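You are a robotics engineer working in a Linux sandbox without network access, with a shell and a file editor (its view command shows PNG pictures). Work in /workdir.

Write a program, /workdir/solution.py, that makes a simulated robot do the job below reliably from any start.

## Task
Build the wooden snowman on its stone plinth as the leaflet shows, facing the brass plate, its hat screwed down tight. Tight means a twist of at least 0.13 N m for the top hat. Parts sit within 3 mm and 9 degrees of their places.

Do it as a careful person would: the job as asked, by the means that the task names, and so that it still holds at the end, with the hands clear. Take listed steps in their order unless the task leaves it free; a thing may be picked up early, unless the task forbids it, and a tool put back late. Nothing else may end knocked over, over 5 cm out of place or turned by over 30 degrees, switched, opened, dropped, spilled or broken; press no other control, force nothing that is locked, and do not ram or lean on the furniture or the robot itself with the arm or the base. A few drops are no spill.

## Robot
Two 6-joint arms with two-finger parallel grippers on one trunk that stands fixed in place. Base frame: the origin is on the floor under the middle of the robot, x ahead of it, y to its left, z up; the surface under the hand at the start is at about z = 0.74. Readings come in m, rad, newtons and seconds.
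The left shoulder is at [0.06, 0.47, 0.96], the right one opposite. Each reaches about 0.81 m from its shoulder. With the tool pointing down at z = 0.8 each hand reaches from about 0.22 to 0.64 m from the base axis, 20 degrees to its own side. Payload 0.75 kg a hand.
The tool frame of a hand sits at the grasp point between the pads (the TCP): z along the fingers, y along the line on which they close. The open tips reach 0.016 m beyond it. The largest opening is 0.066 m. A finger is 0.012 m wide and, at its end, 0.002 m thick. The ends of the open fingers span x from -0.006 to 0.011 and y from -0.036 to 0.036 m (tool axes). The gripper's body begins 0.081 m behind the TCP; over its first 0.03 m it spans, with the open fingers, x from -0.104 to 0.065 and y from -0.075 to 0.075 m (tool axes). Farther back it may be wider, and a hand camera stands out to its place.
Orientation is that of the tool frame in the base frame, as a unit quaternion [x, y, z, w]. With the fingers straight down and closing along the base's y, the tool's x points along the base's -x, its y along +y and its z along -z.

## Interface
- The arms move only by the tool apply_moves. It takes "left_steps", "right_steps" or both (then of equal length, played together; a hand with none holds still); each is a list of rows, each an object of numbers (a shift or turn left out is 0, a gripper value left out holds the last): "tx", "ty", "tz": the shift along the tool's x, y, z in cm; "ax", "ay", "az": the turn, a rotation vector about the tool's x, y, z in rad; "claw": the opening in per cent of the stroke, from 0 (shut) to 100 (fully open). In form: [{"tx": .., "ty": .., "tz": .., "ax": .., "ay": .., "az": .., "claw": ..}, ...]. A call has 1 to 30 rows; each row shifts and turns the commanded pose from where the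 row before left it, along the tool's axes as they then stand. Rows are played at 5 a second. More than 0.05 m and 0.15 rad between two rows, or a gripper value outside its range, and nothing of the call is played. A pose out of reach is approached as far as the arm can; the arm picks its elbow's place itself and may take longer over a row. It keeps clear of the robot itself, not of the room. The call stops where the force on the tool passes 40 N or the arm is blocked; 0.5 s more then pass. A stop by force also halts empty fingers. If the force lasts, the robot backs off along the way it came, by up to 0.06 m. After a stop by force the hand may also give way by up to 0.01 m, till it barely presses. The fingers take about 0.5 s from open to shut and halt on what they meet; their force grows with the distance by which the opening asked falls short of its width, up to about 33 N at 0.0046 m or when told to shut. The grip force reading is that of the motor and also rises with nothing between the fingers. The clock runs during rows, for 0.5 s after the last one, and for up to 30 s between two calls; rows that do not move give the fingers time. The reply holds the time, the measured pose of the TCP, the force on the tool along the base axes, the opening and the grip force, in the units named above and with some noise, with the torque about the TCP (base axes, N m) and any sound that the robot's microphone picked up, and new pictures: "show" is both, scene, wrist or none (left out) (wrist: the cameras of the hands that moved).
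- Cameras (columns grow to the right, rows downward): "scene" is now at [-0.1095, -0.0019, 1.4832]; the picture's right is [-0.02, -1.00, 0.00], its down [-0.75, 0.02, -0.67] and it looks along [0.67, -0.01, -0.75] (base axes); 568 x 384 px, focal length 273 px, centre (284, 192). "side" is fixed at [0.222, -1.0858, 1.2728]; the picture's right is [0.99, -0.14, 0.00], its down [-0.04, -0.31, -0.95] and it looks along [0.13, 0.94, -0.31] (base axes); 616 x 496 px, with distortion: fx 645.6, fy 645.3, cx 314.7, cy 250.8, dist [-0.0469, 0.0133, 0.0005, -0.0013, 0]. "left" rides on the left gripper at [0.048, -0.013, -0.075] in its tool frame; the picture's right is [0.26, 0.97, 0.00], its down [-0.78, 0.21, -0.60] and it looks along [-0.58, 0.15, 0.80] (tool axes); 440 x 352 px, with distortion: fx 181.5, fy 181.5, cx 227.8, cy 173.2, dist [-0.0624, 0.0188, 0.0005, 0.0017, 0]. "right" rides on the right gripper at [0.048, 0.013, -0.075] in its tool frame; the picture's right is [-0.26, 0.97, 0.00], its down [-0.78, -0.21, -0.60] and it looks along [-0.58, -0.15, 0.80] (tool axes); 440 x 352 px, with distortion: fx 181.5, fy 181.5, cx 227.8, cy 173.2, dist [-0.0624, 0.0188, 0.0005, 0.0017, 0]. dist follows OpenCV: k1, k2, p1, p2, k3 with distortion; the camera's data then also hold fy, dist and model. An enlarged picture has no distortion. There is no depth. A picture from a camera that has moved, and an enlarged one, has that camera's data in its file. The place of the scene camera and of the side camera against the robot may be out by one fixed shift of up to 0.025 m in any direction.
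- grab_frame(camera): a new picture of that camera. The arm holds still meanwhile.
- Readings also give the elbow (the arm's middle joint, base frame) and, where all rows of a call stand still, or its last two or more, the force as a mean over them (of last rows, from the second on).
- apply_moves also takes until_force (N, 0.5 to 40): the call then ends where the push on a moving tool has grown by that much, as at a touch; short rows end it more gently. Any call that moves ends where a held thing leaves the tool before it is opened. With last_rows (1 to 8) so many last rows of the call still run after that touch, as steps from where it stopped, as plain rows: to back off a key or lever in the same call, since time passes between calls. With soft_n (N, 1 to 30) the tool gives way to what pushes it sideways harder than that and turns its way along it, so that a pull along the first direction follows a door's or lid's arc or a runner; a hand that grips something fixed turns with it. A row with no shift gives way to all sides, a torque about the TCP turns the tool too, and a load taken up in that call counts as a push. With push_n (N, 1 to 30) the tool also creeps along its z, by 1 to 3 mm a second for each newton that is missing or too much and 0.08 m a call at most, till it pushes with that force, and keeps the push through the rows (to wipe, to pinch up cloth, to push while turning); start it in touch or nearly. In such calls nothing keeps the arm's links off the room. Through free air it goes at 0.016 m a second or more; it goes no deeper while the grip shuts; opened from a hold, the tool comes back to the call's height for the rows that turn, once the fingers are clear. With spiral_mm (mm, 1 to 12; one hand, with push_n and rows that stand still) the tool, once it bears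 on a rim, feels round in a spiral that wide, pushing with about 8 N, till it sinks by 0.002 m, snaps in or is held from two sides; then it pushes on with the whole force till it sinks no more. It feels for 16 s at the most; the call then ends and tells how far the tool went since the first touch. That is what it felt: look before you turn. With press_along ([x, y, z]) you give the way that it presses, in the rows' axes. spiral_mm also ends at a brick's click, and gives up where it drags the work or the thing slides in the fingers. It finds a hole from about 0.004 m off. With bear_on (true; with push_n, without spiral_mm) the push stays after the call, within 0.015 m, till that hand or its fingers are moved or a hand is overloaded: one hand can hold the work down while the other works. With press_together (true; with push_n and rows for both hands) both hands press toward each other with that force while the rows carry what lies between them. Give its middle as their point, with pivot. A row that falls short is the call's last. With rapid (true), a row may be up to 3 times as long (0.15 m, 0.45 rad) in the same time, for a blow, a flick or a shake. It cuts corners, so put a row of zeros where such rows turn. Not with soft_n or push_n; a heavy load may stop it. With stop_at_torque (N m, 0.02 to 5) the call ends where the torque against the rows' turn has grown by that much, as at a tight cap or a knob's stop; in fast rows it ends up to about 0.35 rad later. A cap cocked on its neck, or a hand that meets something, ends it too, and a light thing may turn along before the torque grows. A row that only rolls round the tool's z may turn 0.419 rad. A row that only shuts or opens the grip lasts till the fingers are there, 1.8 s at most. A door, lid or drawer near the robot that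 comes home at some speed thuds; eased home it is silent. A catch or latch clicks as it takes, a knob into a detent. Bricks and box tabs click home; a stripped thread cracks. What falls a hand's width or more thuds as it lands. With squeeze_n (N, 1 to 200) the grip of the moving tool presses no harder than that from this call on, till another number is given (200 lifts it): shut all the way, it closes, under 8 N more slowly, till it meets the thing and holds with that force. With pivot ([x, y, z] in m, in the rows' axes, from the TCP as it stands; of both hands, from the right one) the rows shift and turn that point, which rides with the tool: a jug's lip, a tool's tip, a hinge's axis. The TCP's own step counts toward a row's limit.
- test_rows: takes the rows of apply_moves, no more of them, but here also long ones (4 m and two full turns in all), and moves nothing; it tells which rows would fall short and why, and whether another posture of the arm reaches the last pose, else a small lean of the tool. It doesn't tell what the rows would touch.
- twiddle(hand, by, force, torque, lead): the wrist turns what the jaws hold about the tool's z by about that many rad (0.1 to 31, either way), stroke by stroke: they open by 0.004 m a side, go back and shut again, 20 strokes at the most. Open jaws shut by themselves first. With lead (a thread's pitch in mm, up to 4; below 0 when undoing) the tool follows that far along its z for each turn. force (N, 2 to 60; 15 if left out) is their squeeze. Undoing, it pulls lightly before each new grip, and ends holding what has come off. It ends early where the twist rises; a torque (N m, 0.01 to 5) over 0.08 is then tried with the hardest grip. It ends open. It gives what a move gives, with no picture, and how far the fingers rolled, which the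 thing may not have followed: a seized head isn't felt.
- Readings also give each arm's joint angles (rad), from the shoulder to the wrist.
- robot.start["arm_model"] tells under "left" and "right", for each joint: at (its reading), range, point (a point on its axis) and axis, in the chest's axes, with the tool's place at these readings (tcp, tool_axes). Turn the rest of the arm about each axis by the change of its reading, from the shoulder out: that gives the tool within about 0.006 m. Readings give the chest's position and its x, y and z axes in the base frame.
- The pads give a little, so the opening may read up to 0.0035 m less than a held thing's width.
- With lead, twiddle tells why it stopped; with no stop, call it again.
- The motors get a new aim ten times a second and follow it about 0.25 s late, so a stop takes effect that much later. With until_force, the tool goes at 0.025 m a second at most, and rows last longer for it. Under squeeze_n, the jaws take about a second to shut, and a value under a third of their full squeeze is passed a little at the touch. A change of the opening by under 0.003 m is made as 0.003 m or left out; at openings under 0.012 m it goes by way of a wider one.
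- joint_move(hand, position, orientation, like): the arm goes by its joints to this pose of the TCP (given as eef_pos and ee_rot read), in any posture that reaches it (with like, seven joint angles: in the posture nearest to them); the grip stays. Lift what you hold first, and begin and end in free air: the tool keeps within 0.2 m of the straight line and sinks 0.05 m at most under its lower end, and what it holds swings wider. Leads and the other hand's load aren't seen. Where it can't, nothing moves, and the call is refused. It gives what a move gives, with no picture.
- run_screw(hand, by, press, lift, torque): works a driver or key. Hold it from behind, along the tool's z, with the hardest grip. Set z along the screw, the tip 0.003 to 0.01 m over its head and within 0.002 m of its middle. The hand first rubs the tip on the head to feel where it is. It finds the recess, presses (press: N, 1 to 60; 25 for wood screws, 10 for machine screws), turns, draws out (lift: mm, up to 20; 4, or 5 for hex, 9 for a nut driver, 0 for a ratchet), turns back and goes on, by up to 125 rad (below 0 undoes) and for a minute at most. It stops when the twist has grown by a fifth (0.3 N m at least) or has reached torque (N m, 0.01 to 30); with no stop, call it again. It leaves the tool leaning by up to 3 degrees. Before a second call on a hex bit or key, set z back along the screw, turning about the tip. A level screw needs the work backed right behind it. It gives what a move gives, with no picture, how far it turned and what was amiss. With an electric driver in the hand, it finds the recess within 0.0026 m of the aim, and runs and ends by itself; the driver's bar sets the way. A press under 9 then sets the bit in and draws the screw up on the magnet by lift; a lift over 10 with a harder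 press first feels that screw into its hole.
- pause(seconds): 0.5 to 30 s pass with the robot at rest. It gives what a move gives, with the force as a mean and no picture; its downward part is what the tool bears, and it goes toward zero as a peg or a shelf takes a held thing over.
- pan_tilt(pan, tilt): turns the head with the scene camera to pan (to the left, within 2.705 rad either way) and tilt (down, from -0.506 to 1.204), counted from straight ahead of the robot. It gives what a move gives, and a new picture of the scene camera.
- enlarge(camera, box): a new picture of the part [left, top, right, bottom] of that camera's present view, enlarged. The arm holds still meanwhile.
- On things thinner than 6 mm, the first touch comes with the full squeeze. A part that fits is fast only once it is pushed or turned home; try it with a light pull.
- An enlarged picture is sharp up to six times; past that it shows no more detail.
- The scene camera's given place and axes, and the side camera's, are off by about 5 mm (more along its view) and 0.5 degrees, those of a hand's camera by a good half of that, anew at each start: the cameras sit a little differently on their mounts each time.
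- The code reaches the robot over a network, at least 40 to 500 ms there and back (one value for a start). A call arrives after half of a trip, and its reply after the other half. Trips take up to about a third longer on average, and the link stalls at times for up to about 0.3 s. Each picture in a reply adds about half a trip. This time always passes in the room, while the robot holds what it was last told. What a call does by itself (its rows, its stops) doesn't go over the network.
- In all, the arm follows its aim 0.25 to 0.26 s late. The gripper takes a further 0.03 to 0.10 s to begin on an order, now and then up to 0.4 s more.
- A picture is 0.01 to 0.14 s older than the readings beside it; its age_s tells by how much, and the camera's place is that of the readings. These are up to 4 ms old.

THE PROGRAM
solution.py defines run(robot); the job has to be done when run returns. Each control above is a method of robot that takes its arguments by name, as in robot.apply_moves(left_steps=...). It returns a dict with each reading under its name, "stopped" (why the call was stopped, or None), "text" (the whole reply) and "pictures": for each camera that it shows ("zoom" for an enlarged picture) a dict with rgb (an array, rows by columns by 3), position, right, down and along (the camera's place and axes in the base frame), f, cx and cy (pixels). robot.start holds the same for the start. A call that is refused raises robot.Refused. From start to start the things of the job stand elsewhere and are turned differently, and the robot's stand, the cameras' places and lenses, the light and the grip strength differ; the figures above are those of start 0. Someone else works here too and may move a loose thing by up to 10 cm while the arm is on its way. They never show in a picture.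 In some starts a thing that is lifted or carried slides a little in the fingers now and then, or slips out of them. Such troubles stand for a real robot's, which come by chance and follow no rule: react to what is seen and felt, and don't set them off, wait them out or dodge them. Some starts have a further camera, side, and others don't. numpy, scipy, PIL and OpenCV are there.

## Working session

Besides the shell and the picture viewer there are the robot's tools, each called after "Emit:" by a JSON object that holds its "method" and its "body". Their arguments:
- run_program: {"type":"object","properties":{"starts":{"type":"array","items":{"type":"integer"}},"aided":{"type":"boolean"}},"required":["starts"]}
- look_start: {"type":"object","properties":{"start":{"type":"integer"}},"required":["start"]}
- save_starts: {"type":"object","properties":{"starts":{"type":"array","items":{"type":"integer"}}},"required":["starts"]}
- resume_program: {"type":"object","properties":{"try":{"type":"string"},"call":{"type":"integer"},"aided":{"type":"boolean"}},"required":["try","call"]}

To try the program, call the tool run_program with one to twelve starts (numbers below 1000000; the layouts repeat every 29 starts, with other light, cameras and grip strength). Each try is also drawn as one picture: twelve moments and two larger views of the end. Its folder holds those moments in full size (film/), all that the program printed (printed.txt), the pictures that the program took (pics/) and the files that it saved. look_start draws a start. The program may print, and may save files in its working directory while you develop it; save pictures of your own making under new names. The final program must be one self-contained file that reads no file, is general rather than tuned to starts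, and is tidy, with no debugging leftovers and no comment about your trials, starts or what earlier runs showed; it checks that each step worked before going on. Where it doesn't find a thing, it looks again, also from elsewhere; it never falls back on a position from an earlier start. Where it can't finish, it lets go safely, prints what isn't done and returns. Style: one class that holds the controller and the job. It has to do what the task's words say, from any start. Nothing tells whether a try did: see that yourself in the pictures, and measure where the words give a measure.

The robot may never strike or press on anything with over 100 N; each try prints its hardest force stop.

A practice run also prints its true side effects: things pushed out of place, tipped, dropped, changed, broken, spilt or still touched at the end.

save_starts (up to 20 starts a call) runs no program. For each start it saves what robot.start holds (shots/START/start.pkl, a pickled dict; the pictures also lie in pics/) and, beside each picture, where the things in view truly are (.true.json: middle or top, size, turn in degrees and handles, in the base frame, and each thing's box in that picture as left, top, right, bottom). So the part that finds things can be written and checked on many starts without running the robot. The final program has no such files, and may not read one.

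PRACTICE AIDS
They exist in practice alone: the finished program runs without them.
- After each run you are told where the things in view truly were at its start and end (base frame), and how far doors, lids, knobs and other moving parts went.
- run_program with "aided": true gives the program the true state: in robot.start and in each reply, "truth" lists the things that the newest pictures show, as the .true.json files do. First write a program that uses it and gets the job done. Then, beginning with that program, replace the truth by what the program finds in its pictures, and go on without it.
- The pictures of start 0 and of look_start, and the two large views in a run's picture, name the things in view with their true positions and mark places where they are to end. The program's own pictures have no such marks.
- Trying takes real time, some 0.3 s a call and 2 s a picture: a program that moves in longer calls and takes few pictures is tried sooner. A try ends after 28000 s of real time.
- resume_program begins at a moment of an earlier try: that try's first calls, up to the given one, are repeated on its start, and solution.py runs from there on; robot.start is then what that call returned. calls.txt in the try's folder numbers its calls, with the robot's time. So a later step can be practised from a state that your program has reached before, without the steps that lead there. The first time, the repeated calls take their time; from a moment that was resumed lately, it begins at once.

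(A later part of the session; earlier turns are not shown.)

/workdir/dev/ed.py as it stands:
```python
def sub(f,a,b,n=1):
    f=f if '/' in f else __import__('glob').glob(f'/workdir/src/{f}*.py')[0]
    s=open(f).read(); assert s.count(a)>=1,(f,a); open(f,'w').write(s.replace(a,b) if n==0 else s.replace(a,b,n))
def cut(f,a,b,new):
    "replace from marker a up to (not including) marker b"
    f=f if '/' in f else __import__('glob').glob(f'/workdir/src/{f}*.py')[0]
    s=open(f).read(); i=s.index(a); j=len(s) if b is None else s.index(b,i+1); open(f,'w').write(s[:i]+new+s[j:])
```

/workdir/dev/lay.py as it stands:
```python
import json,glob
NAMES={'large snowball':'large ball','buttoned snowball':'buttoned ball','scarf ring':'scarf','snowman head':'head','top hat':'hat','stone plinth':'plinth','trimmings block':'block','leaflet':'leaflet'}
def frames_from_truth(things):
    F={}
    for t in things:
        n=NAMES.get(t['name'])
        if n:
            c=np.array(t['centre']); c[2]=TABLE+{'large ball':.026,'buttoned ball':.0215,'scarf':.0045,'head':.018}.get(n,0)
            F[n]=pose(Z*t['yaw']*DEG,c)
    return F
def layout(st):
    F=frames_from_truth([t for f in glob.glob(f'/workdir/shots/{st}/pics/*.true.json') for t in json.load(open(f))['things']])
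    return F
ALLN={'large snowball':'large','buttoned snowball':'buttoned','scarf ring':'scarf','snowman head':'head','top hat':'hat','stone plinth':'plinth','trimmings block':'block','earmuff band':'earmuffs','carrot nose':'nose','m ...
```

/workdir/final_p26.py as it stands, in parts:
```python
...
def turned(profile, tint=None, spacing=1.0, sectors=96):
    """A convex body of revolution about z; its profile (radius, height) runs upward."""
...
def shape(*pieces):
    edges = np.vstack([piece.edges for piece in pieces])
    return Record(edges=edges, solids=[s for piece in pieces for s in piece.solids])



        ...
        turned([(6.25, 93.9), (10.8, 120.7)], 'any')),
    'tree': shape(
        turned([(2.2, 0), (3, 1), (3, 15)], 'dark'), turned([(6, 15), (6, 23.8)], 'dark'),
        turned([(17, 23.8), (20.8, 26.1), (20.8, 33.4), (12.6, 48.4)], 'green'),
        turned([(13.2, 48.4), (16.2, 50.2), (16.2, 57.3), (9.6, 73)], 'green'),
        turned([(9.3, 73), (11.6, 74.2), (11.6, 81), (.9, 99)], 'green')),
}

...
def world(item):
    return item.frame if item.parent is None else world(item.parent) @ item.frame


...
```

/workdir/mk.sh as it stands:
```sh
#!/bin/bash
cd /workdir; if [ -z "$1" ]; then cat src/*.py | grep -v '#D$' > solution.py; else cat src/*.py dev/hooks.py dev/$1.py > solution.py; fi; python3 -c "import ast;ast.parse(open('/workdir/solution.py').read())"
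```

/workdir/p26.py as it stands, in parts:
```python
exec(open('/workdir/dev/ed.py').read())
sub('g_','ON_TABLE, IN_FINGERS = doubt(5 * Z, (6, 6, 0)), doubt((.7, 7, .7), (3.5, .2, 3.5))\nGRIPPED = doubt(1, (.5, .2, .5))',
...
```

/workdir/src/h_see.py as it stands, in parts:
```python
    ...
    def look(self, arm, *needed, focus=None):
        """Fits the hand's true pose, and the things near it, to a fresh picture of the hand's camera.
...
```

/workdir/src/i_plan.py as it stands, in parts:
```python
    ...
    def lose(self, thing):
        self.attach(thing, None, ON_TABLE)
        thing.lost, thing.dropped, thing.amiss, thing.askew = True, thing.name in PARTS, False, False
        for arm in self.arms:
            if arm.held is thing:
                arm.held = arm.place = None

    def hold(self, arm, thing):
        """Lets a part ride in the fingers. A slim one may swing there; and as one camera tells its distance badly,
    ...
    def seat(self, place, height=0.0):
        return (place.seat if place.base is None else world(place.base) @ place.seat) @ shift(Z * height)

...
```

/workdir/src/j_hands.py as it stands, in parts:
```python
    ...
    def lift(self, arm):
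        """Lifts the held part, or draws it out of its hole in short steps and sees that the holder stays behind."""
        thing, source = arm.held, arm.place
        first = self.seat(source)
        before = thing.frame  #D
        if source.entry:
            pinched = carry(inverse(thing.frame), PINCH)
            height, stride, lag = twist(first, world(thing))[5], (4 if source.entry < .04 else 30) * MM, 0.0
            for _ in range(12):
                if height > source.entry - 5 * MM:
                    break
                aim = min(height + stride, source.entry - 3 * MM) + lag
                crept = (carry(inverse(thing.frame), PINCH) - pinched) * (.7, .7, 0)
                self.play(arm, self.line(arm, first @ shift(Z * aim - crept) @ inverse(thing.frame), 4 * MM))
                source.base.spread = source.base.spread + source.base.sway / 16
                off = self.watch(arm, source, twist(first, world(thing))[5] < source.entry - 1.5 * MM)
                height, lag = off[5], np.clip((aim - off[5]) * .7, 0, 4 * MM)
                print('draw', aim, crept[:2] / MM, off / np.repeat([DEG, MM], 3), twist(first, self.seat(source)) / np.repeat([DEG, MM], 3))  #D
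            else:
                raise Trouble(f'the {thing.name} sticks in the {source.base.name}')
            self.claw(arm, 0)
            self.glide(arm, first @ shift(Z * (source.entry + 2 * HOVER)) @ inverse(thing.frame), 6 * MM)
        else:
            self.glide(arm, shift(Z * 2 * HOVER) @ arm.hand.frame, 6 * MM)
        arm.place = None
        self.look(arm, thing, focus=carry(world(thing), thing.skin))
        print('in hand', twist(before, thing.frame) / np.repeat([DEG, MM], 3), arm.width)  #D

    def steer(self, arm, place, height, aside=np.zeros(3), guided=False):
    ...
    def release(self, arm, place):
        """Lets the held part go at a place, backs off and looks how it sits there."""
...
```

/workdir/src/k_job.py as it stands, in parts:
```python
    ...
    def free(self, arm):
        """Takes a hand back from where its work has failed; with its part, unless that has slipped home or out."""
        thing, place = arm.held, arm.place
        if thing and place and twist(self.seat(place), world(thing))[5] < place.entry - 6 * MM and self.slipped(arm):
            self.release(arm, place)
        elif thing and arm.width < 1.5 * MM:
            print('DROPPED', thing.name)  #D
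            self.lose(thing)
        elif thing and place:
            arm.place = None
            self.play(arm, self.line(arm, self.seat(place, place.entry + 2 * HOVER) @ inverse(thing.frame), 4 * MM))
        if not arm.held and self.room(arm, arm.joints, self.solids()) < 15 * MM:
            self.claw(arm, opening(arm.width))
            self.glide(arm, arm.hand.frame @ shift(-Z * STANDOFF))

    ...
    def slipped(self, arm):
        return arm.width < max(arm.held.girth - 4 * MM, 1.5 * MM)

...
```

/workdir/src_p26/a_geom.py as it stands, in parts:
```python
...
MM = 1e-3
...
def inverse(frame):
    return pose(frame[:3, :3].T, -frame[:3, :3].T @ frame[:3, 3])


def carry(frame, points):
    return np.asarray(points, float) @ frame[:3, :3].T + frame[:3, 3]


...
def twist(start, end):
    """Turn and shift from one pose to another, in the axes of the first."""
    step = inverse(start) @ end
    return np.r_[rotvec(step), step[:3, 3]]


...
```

```bash
cd /workdir; cp -r src src_p27; python3 - <<'E'
exec(open('/workdir/dev/ed.py').read())
cut('c_',"    'tree': shape(","}\n\n\nROUND","""    'tree': shape(
        turned([(2.2, 0), (3, 1), (3, 15)], 'dark'), turned([(6, 15), (6, 26.5)], 'dark'),
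        turned([(20.8, 26.5), (20.8, 33.8), (11.4, 50.6)], 'green'),
        turned([(16.2, 50.6), (16.2, 57.6), (8.8, 74.6)], 'green'),
        turned([(11.6, 74.6), (11.6, 81.2), (.9, 99)], 'green')),
""")
sub('k_',"""        if thing and place and twist(self.seat(place), world(thing))[5] < place.entry - 6 * MM and self.slipped(arm):
            self.release(arm, place)
        elif thing and arm.width < 1.5 * MM:
""","""        gone = thing and arm.width < 1.5 * MM
        if gone and place and place.entry:
            thing.frame = inverse(arm.hand.frame) @ self.seat(place)
            self.release(arm, place)
        elif thing and place and twist(self.seat(place), world(thing))[5] < place.entry - 6 * MM and self.slipped(arm):
            self.release(arm, place)
        elif gone:
""")
sub('j_',"""        arm.place = None
        self.look(arm, thing, focus=carry(world(thing), thing.skin))
""","""        self.look(arm, thing, focus=carry(world(thing), thing.skin))
        arm.place = None
""")
E
grep -n -B12 -A6 DROPPED runs/051_start99/log.txt | cut -c1-200 | head -60; cat src/a_geom.py src/e_arm.py src/f_plan.py
```

```text
135-  [47 c120] block:57/1.00 earmuf:20/0.80 tree:108/0.88 [-0.03 -0.01  0.02 -0.01  0.04 -0.01]
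136-take off 3 [-0.01  0.12  0.15] [-0.42  0.61 -0.36]
137-width 0.0226 0.0232
138-  [48 c123] block:54/1.00 earmuf:17/0.88 tree:116/0.84 [-0.02  0.01 -0.    0.09 -0.08  0.05]
139-draw 0.004 [0. 0.] [ 0.1   0.23 -0.11  0.03 -0.02  2.42] [ 0.    0.   -0.26  0.14 -0.22 -0.  ]
140-  [49 c125] block:54/1.00 tree:116/0.96 [ 0.01 -0.02 -0.01 -0.04  0.01 -0.05]
141-draw 0.0075273154796028086 [-0.07 -0.13] [ 0.02 -0.11  0.36  0.02 -0.02  7.14] [ 0.    0.   -0.37  0.45 -0.58 -0.  ]
142-  [50 c127] block:52/1.00 tree:113/0.95 [ 0.01  0.02 -0.    0.04 -0.01  0.08]
143-draw 0.011411368071879258 [-0.06 -0.09] [ 0.13 -0.12  0.35 -0.01  0.   10.41] [-0.   -0.    0.1  -0.05 -0.2  -0.  ]
144-  REPLY 129 apply_moves right joints allow a turn about the tool's z of: [1.222, -4.712] | stopped in row 7 (right hand): the held thing left the tool; the commanded pose is now the measured one
145-Starting afresh: the right arm was stopped: stopped in row 7 (right hand): the held thing left the tool; the commanded pose is now the measured one.
146-
147:DROPPED tree
148-   joints off [ -9  -2   5  10  -7 -11] rows 25 lags [[0, 1, -2, -3, 2, -2], [2, -1, -2, 3, -1, 2]]
149-  [51 c138] block:265/0.92 leafle:210/0.89 plinth:286/0.93 largeb:66/1.00 button:64/0.44 scarf:39/0.87 head:58/0.97 hat:60/1.00 [ 0.    0.01  0.01  0.07 -0.02  0.07]
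150-seek tree [0.72, 0.65, 0.09, 0.31, 0.41, 0.74, 0.46, 0.26, 0.29, 0.24, 0.44, 0.38]
151-seek tree [0.72, 0.65, 0.09, 0.31, 0.41, 0.74, 0.46, 0.26, 0.29, 0.24, 0.44, 0.38]
152-   joints off [ 1  2 -4  1 -1  1] rows 23 lags [[0, -1, 0, 0, 0, 0], [0, 0, 1, 0, 0, 0]]
153-  [52 c141] block:149/0.93 plinth:129/0.77 leftar:18/0.61 righta:22/0.68 earmuf:34/0.76 [ 0.    0.01  0.01  0.07 -0.02  0.07]
"""Builds the wooden snowman on its stone plinth, as the leaflet shows.

The joints' readings are degrees off, so every grip and every fit is steered by sight: the
outlines of measured shapes are laid over the pictures of the hand cameras and the head camera.
"""
import itertools
from types import SimpleNamespace as Record

import cv2
import numpy as np
from scipy.spatial import ConvexHull
from scipy.spatial.transform import Rotation

MM = 1e-3
DEG = np.pi / 180
X, Y, Z = np.eye(3)


# ---------------------------------------------------------------- poses

def rot(vector):
    return cv2.Rodrigues(np.asarray(vector, float))[0]


def rotvec(matrix):
    return Rotation.from_matrix(matrix[:3, :3]).as_rotvec()


def pose(turn=np.eye(3), place=(0, 0, 0)):
    """A 4 x 4 pose from a rotation (matrix or vector) and a place."""
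    result = np.eye(4)
    result[:3, :3] = turn if np.ndim(turn) == 2 else rot(turn)
    result[:3, 3] = place
    return result


def shift(vector):
    return pose(place=vector)


def inverse(frame):
    return pose(frame[:3, :3].T, -frame[:3, :3].T @ frame[:3, 3])


def carry(frame, points):
    return np.asarray(points, float) @ frame[:3, :3].T + frame[:3, 3]


def unit(vectors):
    vectors = np.asarray(vectors, float)
    return vectors / np.maximum(np.linalg.norm(vectors, axis=-1, keepdims=True), 1e-12)


def twist(start, end):
    """Turn and shift from one pose to another, in the axes of the first."""
    step = inverse(start) @ end
    return np.r_[rotvec(step), step[:3, 3]]


def moved(frame, step):
    return frame @ pose(step[:3], step[3:])


def swing(start, end):
    """The least rotation vector that turns one direction into another."""
    axis = np.cross(start, end)
    return unit(axis) * np.arctan2(np.linalg.norm(axis), np.dot(start, end))


def heading(frame):
    return np.arctan2(frame[1, 0], frame[0, 0])


def wrap(angle, period=2 * np.pi):
    return (angle + period / 2) % period - period / 2



# ---------------------------------------------------------------- the arms

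SIDES = {'left': 1, 'right': -1}
LIMITS = np.array([(-3.05, 3.05), (-1.81, 1.22), (.04, 3.1), (-3.05, 3.05), (.1, 2.19), (-3.05, 3.05)])
MARGINS = np.array([.1, .04, .1, .15, .15, .15])
UPPER_ARM, FOREARM, HAND = np.array([.05955, 0, .3]), .3, .19974
TRUNK = [solid(cuboid((-300, 185), (-600, 600), (0, 850))), solid(cuboid((-300, 0), (-300, 300), (0, 1600))),
         solid(cuboid((-40, 150), (380, 560), (0, 1000))), solid(cuboid((-40, 150), (-560, -380), (0, 1000)))]
LINKS = [polyhedron(cuboid((-45, 105), (-45, 45), (0, 345))), polyhedron(cuboid((0, 345), (-45, 45), (-45, 45)))]


def shoulder(side):
    return np.array([.06, .47 * side, .96])


def within(joints, margin=0.0):
    return ((joints > LIMITS[:, 0] + margin) & (joints < LIMITS[:, 1] - margin)).all(-1)


def chain(side, joints):
    """The frames after each joint, the last one at the tool, and the joints' axes."""
    axes = np.array([-side * Z, Y, Y, -side * X, Y, -side * X])
    links = [shoulder(side), 0 * X, UPPER_ARM, FOREARM * X, 0 * X, 0 * X]
    frames = [np.eye(4)]
    for link, axis, angle in zip(links, axes, joints - np.array([0, 0, np.pi / 2, 0, 0, 0])):
        frames.append(frames[-1] @ pose(axis * angle, link))
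    frames = np.array(frames[1:] + [frames[-1] @ pose(Y * np.pi / 2, HAND * X)])
    return frames, np.einsum('nij,nj->ni', frames[:6, :3, :3], axes)


def tool_at(side, joints):
    return chain(side, joints)[0][-1]


def joint_rates(side, joints, frame):
    """The twist of a frame that rides on the hand for each joint's turn: 6 x joints."""
    frames, axes = chain(side, joints)
    return np.hstack([axes @ frame[:3, :3], np.cross(axes, frame[:3, 3] - frames[:6, :3, 3]) @ frame[:3, :3]]).T


def joints_for(side, tools):
    """The joints for one or many tool poses, elbow up and wrist bent; nan where out of reach."""
    wrist = tools[..., :3, 3] - HAND * tools[..., :3, 2] - shoulder(side)
    out, up, upper = np.hypot(wrist[..., 0], wrist[..., 1]), wrist[..., 2], np.linalg.norm(UPPER_ARM)
    waist, span = np.arctan2(wrist[..., 1], wrist[..., 0]), np.hypot(out, up)
    with np.errstate(invalid='ignore'):
        rise = np.arctan2(up, out) + np.arccos((upper ** 2 + span ** 2 - FOREARM ** 2) / (2 * upper * span))
    lean = np.arctan2(UPPER_ARM[2], UPPER_ARM[0]) - rise
    dip = np.arctan2(upper * np.sin(rise) - up, out - upper * np.cos(rise))
    across = np.stack([-np.sin(waist), np.cos(waist), 0 * waist], -1)
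    ahead = np.stack([np.cos(waist) * np.cos(dip), np.sin(waist) * np.cos(dip), -np.sin(dip)], -1)
    seen = np.stack([ahead, across, np.cross(ahead, across)], -2) @ tools[..., :3, :3]
    return np.stack([-side * waist, lean, dip + np.pi / 2 - lean,
                     -side * np.arctan2(seen[..., 1, 2], -seen[..., 2, 2]),
                     np.arccos(np.clip(seen[..., 0, 2], -1, 1)),
                     -side * np.arctan2(seen[..., 0, 1], -seen[..., 0, 0])], -1)


def sticking(side, joints):
    """How far each joint's aim must lead it to bear the arm's weight, and by how much more to move it."""
    frames, axes = chain(side, joints)
    places = np.array([frames[2, :3, 3], frames[3, :3, 3], carry(frames[6], -22 * MM * X)])
    moments = np.cross(axes, places[:, None] - frames[:6, :3, 3])[..., 2] * (np.arange(6) <= [[1], [2], [5]])
    sag = (16.2, 31, 13.8) @ moments * (0, 1, .46, 2.5, 2.5, 2.5) * 1e-3
    return sag, np.array([2.8, 7.2, 4.9, 2.3, 4, 2.1]) * 1e-3 + (0, .5, .3, 0, 0, 0) * np.abs(sag)


def read_joints(reply, name):
    """An arm's joint angles from a reply, made finer by the reading of its tool's pose."""
    side, joints = SIDES[name], np.delete(reply[name + '_joint angles'], 2)
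    tool, weights = tool_at(side, joints), np.repeat([.7, 4], 3)
    read = pose(Rotation.from_quat(reply[name + '_ee_rot']).as_matrix(), reply[name + '_eef_pos'])
    rates = joint_rates(side, joints, tool) * weights[:, None]
    return joints + np.linalg.solve(rates.T @ rates + np.eye(6), rates.T @ (twist(tool, read) * weights))


# ---------------------------------------------------------------- choosing grips

HOVER, STANDOFF, WIDEST = 8 * MM, 45 * MM, .066


def wrist_span(side, tools):
    return np.linalg.norm(tools[..., :3, 3] - HAND * tools[..., :3, 2] - shoulder(side), axis=-1)


def strain(arm, tools):
    """How awkward tool poses are for an arm; infinite where it can't take them.
    Near its full reach, the joints' friction reads as a great force and stops it."""
    joints, span = joints_for(arm.side, tools), wrist_span(arm.side, tools)
    excesses = (span - .5) / .07, (span - arm.reach + .027) / .005, (np.abs(joints[..., 4] - 1.25) - .45) / .4
    return np.where(within(joints, MARGINS) & (span < arm.reach), sum(np.maximum(excess, 0) ** 2 for excess in excesses), np.inf)


def forearm_gap(frames, solids):
    """How near the forearm comes to the solids, given the frames of an arm's chain."""
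    return gaps(np.linspace(frames[2, :3, 3], frames[3, :3, 3], 8)[2:], solids, .085).min() - .045


def crowding(arm, tools, width, solids):
    """The cost of an arm's nearness to other things and the table in some poses; infinite where it would touch."""
    finger, worst = FINGER_SKIN + Y * width / 2, 0.0
    for tool in tools:
        tips, back = carry(tool, np.vstack([finger, finger * (1, -1, 1)])), carry(tool, PALM_SKIN)
        fingers = min(gaps(tips, solids, .02).min(), tips[:, 2].min() - TABLE + 3 * MM)
        palm = min(gaps(back, solids, .03).min(), back[:, 2].min() - TABLE - 8 * MM)
        if fingers >= 1 * MM and palm >= 7 * MM:
            palm = min(palm, forearm_gap(chain(arm.side, joints_for(arm.side, tool))[0], solids) + 5 * MM)
        if fingers < 1 * MM or palm < 7 * MM:
            return np.inf
        worst = max(worst, (max(8 * MM - fingers, 0) / (5 * MM)) ** 2 + (max(22 * MM - palm, 0) / (10 * MM)) ** 2)
    return worst


def cone(direction):
    """The rays in and around a direction, each with a cost that grows with its tilt."""
    turn = rot(swing(Z, direction) + 1e-9)
    return [(0, direction)] + [(tilt / 15, turn @ rot(spoke * tilt * DEG) @ Z) for tilt in (15, 30, 45) for spoke in spokes(8)]


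def opening(width):
    return min(width + 14 * MM, WIDEST)


def grip_costs(arm, holds, frame, run, solids, drops=(0,)):
    """For each grip and side of a part that lies at a frame and comes free by the shift `run`: the
    cost of taking or leaving it there, and from how high it would have to be let go."""
    costs, heights = np.full((len(holds), ROUND), np.inf), np.zeros((len(holds), ROUND))
    for row, hold in enumerate(holds):
        seated = frame @ hold.tools
        raised = shift(run) @ seated
        ways = np.array([seated, seated @ shift(-Z * STANDOFF), raised])
        rolls = np.ptp(joints_for(arm.side, ways), axis=0).max(-1)
        reach = np.where(rolls < 1.2, strain(arm, ways).max(0), np.inf)
        for spin in np.flatnonzero(np.isfinite(reach)):
            for drop in drops:
                low = shift(unit(run) * drop) @ seated[spin]
                way = [low, low @ shift(-Z * STANDOFF / 2), low @ shift(-Z * STANDOFF), (low + raised[spin]) / 2]
                cost = reach[spin] + crowding(arm, way, opening(hold.width), solids) + drop / (12 * MM)
                if cost < costs[row, spin]:
                    costs[row, spin], heights[row, spin] = cost, drop
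                elif np.isfinite(cost):
                    break
    return costs, heights


def turnings(costs):
    """Grip costs for each turn of the part about its axis: turns x grips x sides."""
    return np.array([np.roll(costs, -turn, axis=1) for turn in range(ROUND)])
```

```bash
cd /workdir; python3 - <<'E'
import glob
fs=sorted(glob.glob('src/*.py'))
for i,f in enumerate(fs):
    s=open(f).read().strip('\n')
    inclass=f.split('/')[1][0] in 'ghij'
    last=i==len(fs)-1
    open(f,'w').write(s+('\n' if last else '\n\n' if inclass else '\n\n\n'))
E
./mk.sh; cp solution.py final_p28.py; python3 -m pyflakes solution.py 2>&1 | head; python3 -m pycodestyle --max-line-length=150 solution.py 2>&1 | head; wc solution.py; awk 'length>135' solution.py | wc -l; grep -n "print" solution.py; ./mk.sh full
```

```text
python3.13: No module named pyflakes
python3.13: No module named pycodestyle
  2037  13514 109946 solution.py
5
1969:                print(f'Starting afresh: {trouble}.')
2029:                print(f'Giving up: {trouble}.')
2033:        print('Not done: ' + '; '.join(left) + '.' if left else 'The snowman is built and its hat is tight.')
```

Emit:
{"method": "run_program", "body": {"starts": [107,108,109,110,111,112,113,114,115,92,98,87]}}

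```text
start 107: the program ran to its end; ended at 1833 s after 994 calls; force stops 0; side effects: none; picture: runs/052_start107/film.png
truly, at the start (base frame, m): stone plinth middle [0.352, 0.017, 0.834], turned -89.0 degrees; large snowball middle [0.359, 0.194, 0.766], turned 126.0 degrees; buttoned snowball middle [0.25, 0.21, 0.762], turned 38.0 degrees; snowman head middle [0.428, 0.28, 0.758], turned 140.0 degrees; scarf ring middle [0.542, 0.142, 0.744], turned 95.0 degrees; earmuff band middle [0.381, -0.193, 0.783], turned -98.0 degrees; carrot nose middle [0.257, -0.14, 0.788], turned -98.0 degrees; mitten arm middle [0.336, -0.151, 0.784], turned -98.0 degrees; mitten arm middle [0.326, -0.22, 0.784], turned -98.0 degrees; toy broom middle [0.438, -0.167, 0.806], turned -98.0 degrees; tall fir tree middle [0.43, -0.235, 0.798], turned -98.0 degrees; top hat middle [0.452, 0.201, 0.756], turned -90.0 degrees; trimmings block middle [0.355, -0.189, 0.771], turned -98.0 degrees; leaflet middle [0.702, 0.017, 0.873], turned -94.0 degrees
truly, at the end (base frame, m): stone plinth middle [0.352, 0.017, 0.834], turned -89.0 degrees; large snowball middle [0.366, 0.017, 0.798], turned 91.0 degrees; buttoned snowball middle [0.366, 0.017, 0.845], turned -90.0 degrees; snowman head middle [0.366, 0.017, 0.894], turned -91.0 degrees; scarf ring middle [0.366, 0.017, 0.871], turned 90.0 degrees; earmuff band middle [0.366, 0.017, 0.9], turned -90.0 degrees; carrot nose middle [0.334, 0.017, 0.899], turned -93.0 degrees; mitten arm middle [0.365, 0.056, 0.866], turned -84.0 degrees; mitten arm middle [0.367, -0.021, 0.866], turned -87.0 degrees; toy broom middle [0.316, 0.084, 0.814], turned -178.0 degrees; tall fir tree middle [0.319, -0.052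, 0.806], turned -29.0 degrees; top hat middle [0.366, 0.017, 0.932], turned -39.0 degrees; big white pom-pom middle [0.53, -0.557, 0.778], turned -90.0 degrees; big green pom-pom middle [0.53, -0.623, 0.778], turned -90.0 degrees; big red pom-pom middle [0.595, -0.557, 0.778], turned -90.0 degrees

start 108: the program ran to its end; ended at 1840 s after 1008 calls; force stops 0; side effects: none; picture: runs/052_start108/film.png
truly, at the start (base frame, m): stone plinth middle [0.447, 0.101, 0.834], turned -76.0 degrees; large snowball middle [0.483, 0.276, 0.766], turned 122.0 degrees; buttoned snowball middle [0.609, 0.384, 0.762], turned 67.0 degrees; snowman head middle [0.614, 0.204, 0.758], turned 147.0 degrees; scarf ring middle [0.352, 0.333, 0.744], turned -2.0 degrees; earmuff band middle [0.459, -0.098, 0.783], turned -86.0 degrees; carrot nose middle [0.326, -0.071, 0.788], turned -86.0 degrees; mitten arm middle [0.405, -0.066, 0.784], turned -86.0 degrees; mitten arm middle [0.41, -0.136, 0.784], turned -86.0 degrees; toy broom middle [0.508, -0.061, 0.806], turned -86.0 degrees; tall fir tree middle [0.515, -0.13, 0.798], turned -86.0 degrees; top hat middle [0.617, 0.29, 0.756], turned -152.0 degrees; trimmings block middle [0.433, -0.1, 0.771], turned -86.0 degrees
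truly, at the end (base frame, m): stone plinth middle [0.447, 0.101, 0.834], turned -76.0 degrees; large snowball middle [0.461, 0.104, 0.798], turned 104.0 degrees; buttoned snowball middle [0.461, 0.104, 0.845], turned -78.0 degrees; snowman head middle [0.461, 0.104, 0.894], turned -79.0 degrees; scarf ring middle [0.461, 0.104, 0.871], turned 102.0 degrees; earmuff band middle [0.461, 0.104, 0.9], turned 104.0 degrees; carrot nose middle [0.43, 0.098, 0.899], turned -96.0 degrees; mitten arm middle [0.452, 0.142, 0.866], turned -77.0 degrees; mitten arm middle [0.469, 0.067, 0.866], turned -84.0 degrees; toy broom middle [0.397, 0.158, 0.814], turned -33.0 degrees; tall fir tree middle [0.43, 0.027, 0.806], turned 14.0 degrees; top hat middle [0.461, 0.104, 0.932], turned -171.0 degrees; big white pom-pom middle [0.63, -0.457, 0.778], turned -90.0 degrees

start 109: the program ran to its end; ended at 2864 s after 1277 calls; force stops 0; side effects: none; picture: runs/052_start109/film.png
truly, at the start (base frame, m): stone plinth middle [0.455, 0.058, 0.834], turned 2.0 degrees; large snowball middle [0.308, 0.224, 0.766], turned -107.0 degrees; buttoned snowball middle [0.389, 0.216, 0.762], turned -178.0 degrees; snowman head middle [0.54, 0.196, 0.758], turned 32.0 degrees; scarf ring middle [0.309, 0.323, 0.744], turned -172.0 degrees; earmuff band middle [0.377, -0.134, 0.783], turned -97.0 degrees; carrot nose middle [0.252, -0.083, 0.788], turned -97.0 degrees; mitten arm middle [0.331, -0.093, 0.784], turned -97.0 degrees; mitten arm middle [0.322, -0.162, 0.784], turned -97.0 degrees; toy broom middle [0.433, -0.106, 0.806], turned -97.0 degrees; tall fir tree middle [0.426, -0.175, 0.798], turned -97.0 degrees; top hat middle [0.298, 0.14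, 0.756], turned -164.0 degrees; trimmings block middle [0.351, -0.131, 0.771], turned -97.0 degrees; leaflet middle [0.716, 0.1, 0.873], turned -85.0 degrees
truly, at the end (base frame, m): stone plinth middle [0.455, 0.058, 0.834], turned 2.0 degrees; large snowball middle [0.454, 0.072, 0.798], turned 2.0 degrees; buttoned snowball middle [0.454, 0.072, 0.845], turned 4.0 degrees; snowman head middle [0.454, 0.072, 0.894], turned 4.0 degrees; scarf ring middle [0.454, 0.072, 0.871], turned 4.0 degrees; earmuff band middle [0.454, 0.072, 0.9], turned -179.0 degrees; carrot nose middle [0.456, 0.041, 0.899], turned 17.0 degrees; mitten arm middle [0.415, 0.07, 0.866], turned -12.0 degrees; mitten arm middle [0.493, 0.074, 0.866], turned -17.0 degrees; toy broom middle [0.388, 0.022, 0.814], turned 170.0 degrees; tall fir tree middle [0.524, 0.027, 0.806], turned 2.0 degrees; top hat middle [0.454, 0.072, 0.932], turned 28.0 degrees; big white pom-pom middle [0.53, -0.457, 0.778], turned -90.0 degrees; big green pom-pom middle [0.53, -0.523, 0.778], turned -90.0 degrees; big red pom-pom middle [0.595, -0.457, 0.778], turned -90.0 degrees; big white pom-pom middle [0.595, -0.523, 0.778], turned -90.0 degrees

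start 110: the program ran to its end; ended at 1878 s after 1109 calls; force stops 0; side effects: none; picture: runs/052_start110/film.png
truly, at the start (base frame, m): stone plinth middle [0.48, 0.065, 0.834], turned -80.0 degrees; large snowball middle [0.503, 0.229, 0.766], turned -19.0 degrees; buttoned snowball middle [0.337, 0.256, 0.762], turned -86.0 degrees; snowman head middle [0.293, -0.017, 0.758], turned 98.0 degrees; scarf ring middle [0.407, 0.258, 0.744], turned -97.0 degrees; earmuff band middle [0.454, -0.24, 0.783], turned -107.0 degrees; carrot nose middle [0.339, -0.169, 0.788], turned -107.0 degrees; mitten arm middle [0.415, -0.192, 0.784], turned -107.0 degrees; mitten arm middle [0.395, -0.259, 0.784], turned -107.0 degrees; toy broom middle [0.513, -0.223, 0.806], turned -107.0 degrees; tall fir tree middle [0.495, -0.29, 0.798], turned -107.0 degrees; top hat middle [0.342, 0.091, 0.756], turned -20.0 degrees; trimmings block middle [0.429, -0.233, 0.771], turned -107.0 degrees; leaflet middle [0.684, -0.031, 0.873], turned -91.0 degrees; big white pom-pom middle [0.53, -0.557, 0.778], turned -90.0 degrees; big red pom-pom middle [0.595, -0.557, 0.778], turned -90.0 degrees
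truly, at the end (base frame, m): stone plinth middle [0.48, 0.065, 0.834], turned -80.0 degrees; large snowball middle [0.494, 0.067, 0.798], turned 10.0 degrees; buttoned snowball middle [0.494, 0.067, 0.845], turned -81.0 degrees; snowman head middle [0.494, 0.067, 0.894], turned -80.0 degrees; scarf ring middle [0.494, 0.067, 0.871], turned 99.0 degrees; earmuff band middle [0.494, 0.067, 0.9], turned -82.0 degrees; carrot nose middle [0.463, 0.062, 0.899], turned 107.0 degrees; mitten arm middle [0.487, 0.105, 0.866], turned -77.0 degrees; mitten arm middle [0.501, 0.029, 0.866], turned -84.0 degrees; toy broom middle [0.434, 0.125, 0.814], turned -29.0 degrees; tall fir tree middle [0.458, -0.008, 0.806], turned -35.0 degrees; top hat middle [0.494, 0.067, 0.932], turned -123.0 degrees; big white pom-pom middle [0.53, -0.557, 0.778], turned -90.0 degrees; big green pom-pom middle [0.53, -0.623, 0.778], turned -90.0 degrees; big red pom-pom middle [0.595, -0.557, 0.778], turned -90.0 degrees

start 111: the program ran to its end; ended at 1575 s after 932 calls; force stops 1, the hardest at 40 N; side effects: none; picture: runs/052_start111/film.png
truly, at the start (base frame, m): stone plinth middle [0.348, -0.003, 0.834], turned -97.0 degrees; large snowball middle [0.478, -0.084, 0.766], turned -80.0 degrees; buttoned snowball middle [0.49, 0.022, 0.762], turned -92.0 degrees; snowman head middle [0.253, 0.238, 0.758], turned -99.0 degrees; scarf ring middle [0.348, 0.147, 0.744], turned -95.0 degrees; earmuff band middle [0.401, -0.256, 0.783], turned -113.0 degrees; carrot nose middle [0.294, -0.174, 0.788], turned -113.0 degrees; mitten arm middle [0.367, -0.204, 0.784], turned -113.0 degrees; mitten arm middle [0.34, -0.269, 0.784], turned -113.0 degrees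; toy broom middle [0.462, -0.244, 0.806], turned -113.0 degrees; tall fir tree middle [0.437, -0.309, 0.798], turned -113.0 degrees; top hat middle [0.541, 0.204, 0.756], turned -86.0 degrees; trimmings block middle [0.377, -0.246, 0.771], turned -113.0 degrees; leaflet middle [0.704, -0.014, 0.873], turned -84.0 degrees
truly, at the end (base frame, m): stone plinth middle [0.348, -0.003, 0.834], turned -97.0 degrees; large snowball middle [0.362, -0.004, 0.798], turned -97.0 degrees; buttoned snowball middle [0.362, -0.005, 0.845], turned -96.0 degrees; snowman head middle [0.362, -0.005, 0.894], turned -97.0 degrees; scarf ring middle [0.362, -0.005, 0.871], turned -6.0 degrees; earmuff band middle [0.362, -0.005, 0.9], turned -98.0 degrees; carrot nose middle [0.331, -0.001, 0.899], turned 101.0 degrees; mitten arm middle [0.367, 0.034, 0.866], turned -101.0 degrees; mitten arm middle [0.356, -0.043, 0.866], turned -105.0 degrees; toy broom middle [0.323, 0.069, 0.814], turned -33.0 degrees; tall fir tree middle [0.306, -0.066, 0.806], turned -23.0 degrees; top hat middle [0.362, -0.004, 0.932], turned -172.0 degrees; big white pom-pom middle [0.53, -0.557, 0.778], turned -90.0 degrees; big green pom-pom middle [0.53, -0.623, 0.778], turned -90.0 degrees; big red pom-pom middle [0.595, -0.557, 0.778], turned -90.0 degrees

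start 112: the program ran to its end; ended at 2926 s after 1382 calls; force stops 0; side effects: none; picture: runs/052_start112/film.png
truly, at the start (base frame, m): stone plinth middle [0.417, 0.099, 0.834], turned 34.0 degrees; large snowball middle [0.388, 0.276, 0.766], turned -89.0 degrees; buttoned snowball middle [0.349, 0.362, 0.762], turned -90.0 degrees; snowman head middle [0.472, 0.261, 0.758], turned -54.0 degrees; scarf ring middle [0.259, 0.265, 0.744], turned 114.0 degrees; earmuff band middle [0.378, -0.151, 0.783], turned -108.0 degrees; carrot nose middle [0.265, -0.078, 0.788], turned -108.0 degrees; mitten arm middle [0.34, -0.102, 0.784], turned -108.0 degrees; mitten arm middle [0.319, -0.169, 0.784], turned -108.0 degrees; toy broom middle [0.438, -0.134, 0.806], turned -108.0 degrees; tall fir tree middle [0.419, -0.201, 0.798], turned -108.0 degrees; top hat middle [0.478, 0.344, 0.756], turned 115.0 degrees; trimmings block middle [0.354, -0.143, 0.771], turned -108.0 degrees; leaflet middle [0.69, 0.089, 0.873], turned -94.0 degrees
truly, at the end (base frame, m): stone plinth middle [0.417, 0.099, 0.834], turned 34.0 degrees; large snowball middle [0.41, 0.111, 0.798], turned 124.0 degrees; buttoned snowball middle [0.409, 0.111, 0.845], turned 31.0 degrees; snowman head middle [0.409, 0.111, 0.894], turned 30.0 degrees; scarf ring middle [0.409, 0.111, 0.871], turned -149.0 degrees; earmuff band middle [0.409, 0.111, 0.9], turned -147.0 degrees; carrot nose middle [0.425, 0.084, 0.899], turned 48.0 degrees; mitten arm middle [0.376, 0.091, 0.866], turned 52.0 degrees; mitten arm middle [0.442, 0.131, 0.866], turned 46.0 degrees; toy broom middle [0.38, 0.031, 0.814], turned -102.0 degrees; tall fir tree middle [0.493, 0.108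, 0.806], turned 79.0 degrees; top hat middle [0.409, 0.111, 0.932], turned -157.0 degrees; big white pom-pom middle [0.53, -0.457, 0.778], turned -90.0 degrees; big green pom-pom middle [0.53, -0.523, 0.778], turned -90.0 degrees; big red pom-pom middle [0.595, -0.457, 0.778], turned -90.0 degrees; big white pom-pom middle [0.595, -0.523, 0.778], turned -90.0 degrees

start 113: the program ran to its end; ended at 1878 s after 1050 calls; force stops 0; side effects: none; picture: runs/052_start113/film.png
truly, at the start (base frame, m): stone plinth middle [0.359, 0.147, 0.834], turned -97.0 degrees; large snowball middle [0.371, 0.393, 0.766], turned -5.0 degrees; buttoned snowball middle [0.342, 0.316, 0.762], turned 12.0 degrees; snowman head middle [0.573, 0.362, 0.758], turned -5.0 degrees; scarf ring middle [0.5, 0.248, 0.744], turned -83.0 degrees; earmuff band middle [0.407, -0.063, 0.783], turned -86.0 degrees; carrot nose middle [0.274, -0.037, 0.788], turned -86.0 degrees; mitten arm middle [0.353, -0.031, 0.784], turned -86.0 degrees; mitten arm middle [0.358, -0.101, 0.784], turned -86.0 degrees; toy broom middle [0.456, -0.025, 0.806], turned -86.0 degrees; tall fir tree middle [0.463, -0.094, 0.798], turned -86.0 degrees; top hat middle [0.451, 0.35, 0.756], turned -101.0 degrees; trimmings block middle [0.381, -0.064, 0.771], turned -86.0 degrees; leaflet middle [0.723, 0.104, 0.873], turned -85.0 degrees; big white pom-pom middle [0.53, -0.407, 0.778], turned -90.0 degrees
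truly, at the end (base frame, m): stone plinth middle [0.359, 0.147, 0.834], turned -97.0 degrees; large snowball middle [0.373, 0.145, 0.798], turned 83.0 degrees; buttoned snowball middle [0.373, 0.145, 0.845], turned -98.0 degrees; snowman head middle [0.373, 0.145, 0.894], turned -98.0 degrees; scarf ring middle [0.373, 0.145, 0.871], turned 172.0 degrees; earmuff band middle [0.373, 0.146, 0.9], turned -97.0 degrees; carrot nose middle [0.342, 0.15, 0.899], turned 138.0 degrees; mitten arm middle [0.377, 0.183, 0.866], turned -102.0 degrees; mitten arm middle [0.369, 0.107, 0.866], turned -106.0 degrees; toy broom middle [0.334, 0.219, 0.814], turned 156.0 degrees; tall fir tree middle [0.316, 0.084, 0.806], turned -154.0 degrees; top hat middle [0.373, 0.145, 0.932], turned -14.0 degrees; big green pom-pom middle [0.53, -0.473, 0.778], turned -90.0 degrees; big white pom-pom middle [0.53, -0.407, 0.778], turned -90.0 degrees; big white pom-pom middle [0.595, -0.473, 0.778], turned -90.0 degrees; big red pom-pom middle [0.595, -0.407, 0.778], turned -90.0 degrees

start 114: the program ran to its end; ended at 1930 s after 1071 calls; force stops 0; side effects: none; picture: runs/052_start114/film.png
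truly, at the start (base frame, m): stone plinth middle [0.355, 0.097, 0.834], turned -94.0 degrees; large snowball middle [0.378, 0.266, 0.766], turned 10.0 degrees; buttoned snowball middle [0.389, 0.346, 0.762], turned -93.0 degrees; snowman head middle [0.494, 0.109, 0.758], turned -13.0 degrees; scarf ring middle [0.6, 0.365, 0.744], turned 100.0 degrees; earmuff band middle [0.442, -0.135, 0.783], turned -107.0 degrees; carrot nose middle [0.327, -0.064, 0.788], turned -107.0 degrees; mitten arm middle [0.403, -0.087, 0.784], turned -107.0 degrees; mitten arm middle [0.383, -0.154, 0.784], turned -107.0 degrees; toy broom middle [0.501, -0.117, 0.806], turned -106.0 degrees; tall fir tree middle [0.483, -0.184, 0.798], turned -107.0 degrees; top hat middle [0.521, 0.199, 0.756], turned -101.0 degrees; trimmings block middle [0.417, -0.127, 0.771], turned -107.0 degrees
truly, at the end (base frame, m): stone plinth middle [0.387, 0.102, 0.834], turned -112.0 degrees; large snowball middle [0.4, 0.096, 0.798], turned 158.0 degrees; buttoned snowball middle [0.4, 0.096, 0.845], turned -112.0 degrees; snowman head middle [0.4, 0.096, 0.894], turned -113.0 degrees; scarf ring middle [0.4, 0.096, 0.871], turned 67.0 degrees; earmuff band middle [0.4, 0.097, 0.9], turned -114.0 degrees; carrot nose middle [0.371, 0.109, 0.899], turned 123.0 degrees; mitten arm middle [0.414, 0.132, 0.866], turned -121.0 degrees; mitten arm middle [0.386, 0.06, 0.866], turned -121.0 degrees; toy broom middle [0.381, 0.179, 0.814], turned 136.0 degrees; tall fir tree middle [0.33, 0.051, 0.806], turned -52.0 degrees; top hat middle [0.4, 0.097, 0.932], turned -163.0 degrees; big white pom-pom middle [0.53, -0.457, 0.778], turned -90.0 degrees; big green pom-pom middle [0.53, -0.523, 0.778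], turned -90.0 degrees; big red pom-pom middle [0.595, -0.457, 0.778], turned -90.0 degrees; big white pom-pom middle [0.595, -0.523, 0.778], turned -90.0 degrees

start 115: the program ran to its end; ended at 1564 s after 884 calls; force stops 0; side effects: none; picture: runs/052_start115/film.png
truly, at the start (base frame, m): stone plinth middle [0.33, 0.145, 0.834], turned -81.0 degrees; large snowball middle [0.312, 0.409, 0.766], turned 88.0 degrees; buttoned snowball middle [0.42, 0.33, 0.762], turned 7.0 degrees; snowman head middle [0.457, 0.11, 0.758], turned -165.0 degrees; scarf ring middle [0.492, 0.399, 0.744], turned 123.0 degrees; earmuff band middle [0.371, -0.075, 0.783], turned -68.0 degrees; carrot nose middle [0.237, -0.09, 0.788], turned -68.0 degrees; mitten arm middle [0.311, -0.061, 0.784], turned -68.0 degrees; mitten arm middle [0.337, -0.126, 0.784], turned -68.0 degrees; toy broom middle [0.407, -0.024, 0.806], turned -68.0 degrees; tall fir tree middle [0.435, -0.087, 0.798], turned -68.0 degrees; top hat middle [0.398, 0.407, 0.756], turned -31.0 degrees; trimmings block middle [0.347, -0.084, 0.771], turned -68.0 degrees; leaflet middle [0.623, 0.064, 0.873], turned -91.0 degrees
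truly, at the end (base frame, m): stone plinth middle [0.33, 0.145, 0.834], turned -81.0 degrees; large snowball middle [0.344, 0.147, 0.798], turned 98.0 degrees; buttoned snowball middle [0.344, 0.147, 0.845], turned -82.0 degrees; snowman head middle [0.344, 0.147, 0.894], turned -82.0 degrees; scarf ring middle [0.344, 0.147, 0.871], turned 8.0 degrees; earmuff band middle [0.344, 0.147, 0.9], turned -82.0 degrees; carrot nose middle [0.313, 0.142, 0.899], turned -95.0 degrees; mitten arm middle [0.339, 0.185, 0.866], turned -81.0 degrees; mitten arm middle [0.351, 0.109, 0.866], turned -84.0 degrees; toy broom middle [0.286, 0.209, 0.814], turned -172.0 degrees; tall fir tree middle [0.307, 0.072, 0.806], turned -127.0 degrees; top hat middle [0.344, 0.147, 0.932], turned 168.0 degrees; big green pom-pom middle [0.48, -0.473, 0.778], turned -90.0 degrees; big white pom-pom middle [0.48, -0.407, 0.778], turned -90.0 degrees; big white pom-pom middle [0.545, -0.473, 0.778], turned -90.0 degrees; big red pom-pom middle [0.545, -0.407, 0.778], turned -90.0 degrees

start 92: the program ran to its end; ended at 1862 s after 900 calls; force stops 0; side effects: none; picture: runs/052_start92/film.png
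truly, at the start (base frame, m): stone plinth middle [0.387, 0.125, 0.834], turned -82.0 degrees; large snowball middle [0.417, 0.283, 0.766], turned 93.0 degrees; buttoned snowball middle [0.265, 0.359, 0.762], turned -91.0 degrees; snowman head middle [0.532, 0.084, 0.758], turned 82.0 degrees; scarf ring middle [0.278, 0.287, 0.744], turned 105.0 degrees; earmuff band middle [0.363, -0.113, 0.783], turned -86.0 degrees; carrot nose middle [0.23, -0.088, 0.788], turned -86.0 degrees; mitten arm middle [0.309, -0.082, 0.784], turned -86.0 degrees; mitten arm middle [0.314, -0.152, 0.784], turned -86.0 degrees; toy broom middle [0.412, -0.075, 0.806], turned -86.0 degrees; tall fir tree middle [0.419, -0.144, 0.798], turned -86.0 degrees; top hat middle [0.58, 0.381, 0.756], turned -91.0 degrees; trimmings block middle [0.337, -0.115, 0.771], turned -86.0 degrees; big white pom-pom middle [0.53, -0.457, 0.778], turned -90.0 degrees; leaflet middle [0.712, 0.021, 0.873], turned -94.0 degrees; big red pom-pom middle [0.595, -0.457, 0.778], turned -90.0 degrees
truly, at the end (base frame, m): stone plinth middle [0.387, 0.125, 0.834], turned -82.0 degrees; large snowball middle [0.401, 0.127, 0.798], turned 99.0 degrees; buttoned snowball middle [0.401, 0.127, 0.845], turned -81.0 degrees; snowman head middle [0.401, 0.127, 0.894], turned -81.0 degrees; scarf ring middle [0.401, 0.127, 0.871], turned -81.0 degrees; earmuff band middle [0.401, 0.126, 0.9], turned -82.0 degrees; carrot nose middle [0.37, 0.122, 0.899], turned -87.0 degrees; mitten arm middle [0.395, 0.165, 0.866], turned -83.0 degrees; mitten arm middle [0.407, 0.088, 0.866], turned -76.0 degrees; toy broom middle [0.344, 0.187, 0.814], turned -153.0 degrees; tall fir tree middle [0.363, 0.052, 0.806],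 turned -22.0 degrees; top hat middle [0.401, 0.127, 0.932], turned -154.0 degrees; big white pom-pom middle [0.53, -0.457, 0.778], turned -90.0 degrees; big green pom-pom middle [0.53, -0.523, 0.778], turned -90.0 degrees; big red pom-pom middle [0.595, -0.457, 0.778], turned -90.0 degrees; big white pom-pom middle [0.595, -0.523, 0.778], turned -90.0 degrees

start 98: the program ran to its end; ended at 1836 s after 1117 calls; force stops 0; side effects: none; picture: runs/052_start98/film.png
truly, at the start (base frame, m): stone plinth middle [0.429, 0.042, 0.834], turned -96.0 degrees; large snowball middle [0.445, 0.217, 0.766], turned 98.0 degrees; buttoned snowball middle [0.353, 0.224, 0.762], turned 76.0 degrees; snowman head middle [0.586, 0.227, 0.758], turned -113.0 degrees; scarf ring middle [0.464, 0.317, 0.744], turned -92.0 degrees; earmuff band middle [0.447, -0.157, 0.783], turned -81.0 degrees; carrot nose middle [0.312, -0.144, 0.788], turned -80.0 degrees; mitten arm middle [0.391, -0.131, 0.784], turned -81.0 degrees; mitten arm middle [0.402, -0.2, 0.784], turned -81.0 degrees; toy broom middle [0.492, -0.115, 0.806], turned -80.0 degrees; tall fir tree middle [0.506, -0.183, 0.798], turned -81.0 degrees; top hat middle [0.553, -0.013, 0.756], turned -111.0 degrees; trimmings block middle [0.421, -0.161, 0.771], turned -81.0 degrees
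truly, at the end (base frame, m): stone plinth middle [0.429, 0.042, 0.834], turned -96.0 degrees; large snowball middle [0.443, 0.04, 0.798], turned 85.0 degrees; buttoned snowball middle [0.443, 0.04, 0.845], turned -96.0 degrees; snowman head middle [0.443, 0.04, 0.894], turned -96.0 degrees; scarf ring middle [0.443, 0.04, 0.871], turned -6.0 degrees; earmuff band middle [0.442, 0.04, 0.9], turned -96.0 degrees; carrot nose middle [0.411, 0.044, 0.899], turned -99.0 degrees; mitten arm middle [0.446, 0.079, 0.866], turned -94.0 degrees; mitten arm middle [0.44, 0.002, 0.866], turned -97.0 degrees; toy broom middle [0.4, 0.111, 0.814], turned -123.0 degrees; tall fir tree middle [0.388, -0.023, 0.806], turned -63.0 degrees; top hat middle [0.443, 0.04, 0.932], turned -146.0 degrees; big white pom-pom middle [0.58, -0.507, 0.778], turned -90.0 degrees; big green pom-pom middle [0.58, -0.573, 0.778], turned -90.0 degrees

start 87: the program ran to its end; ended at 1932 s after 1202 calls; force stops 0; side effects: none; picture: runs/052_start87/film.png
truly, at the start (base frame, m): stone plinth middle [0.437, 0.054, 0.834], turned 61.0 degrees; large snowball middle [0.28, 0.221, 0.766], turned -107.0 degrees; buttoned snowball middle [0.358, 0.317, 0.762], turned 147.0 degrees; snowman head middle [0.444, 0.25, 0.758], turned -66.0 degrees; scarf ring middle [0.493, 0.322, 0.744], turned 54.0 degrees; earmuff band middle [0.446, -0.178, 0.783], turned -96.0 degrees; carrot nose middle [0.321, -0.129, 0.788], turned -96.0 degrees; mitten arm middle [0.4, -0.137, 0.784], turned -96.0 degrees; mitten arm middle [0.392, -0.207, 0.784], turned -96.0 degrees; toy broom middle [0.502, -0.149, 0.806], turned -96.0 degrees; tall fir tree middle [0.496, -0.218,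 0.798], turned -96.0 degrees; top hat middle [0.523, 0.221, 0.756], turned -116.0 degrees; trimmings block middle [0.421, -0.175, 0.771], turned -96.0 degrees; leaflet middle [0.699, -0.068, 0.873], turned -78.0 degrees
truly, at the end (base frame, m): stone plinth middle [0.437, 0.054, 0.834], turned 61.0 degrees; large snowball middle [0.425, 0.06, 0.798], turned -28.0 degrees; buttoned snowball middle [0.425, 0.06, 0.845], turned 63.0 degrees; snowman head middle [0.425, 0.06, 0.894], turned 62.0 degrees; scarf ring middle [0.425, 0.06, 0.871], turned 152.0 degrees; earmuff band middle [0.425, 0.06, 0.9], turned -119.0 degrees; carrot nose middle [0.453, 0.046, 0.899], turned 68.0 degrees; mitten arm middle [0.406, 0.027, 0.866], turned 53.0 degrees; mitten arm middle [0.443, 0.094, 0.866], turned 64.0 degrees; toy broom middle [0.434, -0.022, 0.814], turned -90.0 degrees; tall fir tree middle [0.499, 0.097, 0.806], turned -147.0 degrees; top hat middle [0.425, 0.061, 0.932], turned -126.0 degrees; big white pom-pom middle [0.53, -0.507, 0.778], turned -90.0 degrees; big green pom-pom middle [0.53, -0.573, 0.778], turned -90.0 degrees; big red pom-pom middle [0.595, -0.507, 0.778], turned -90.0 degrees; big white pom-pom middle [0.595, -0.573, 0.778], turned -90.0 degrees
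```

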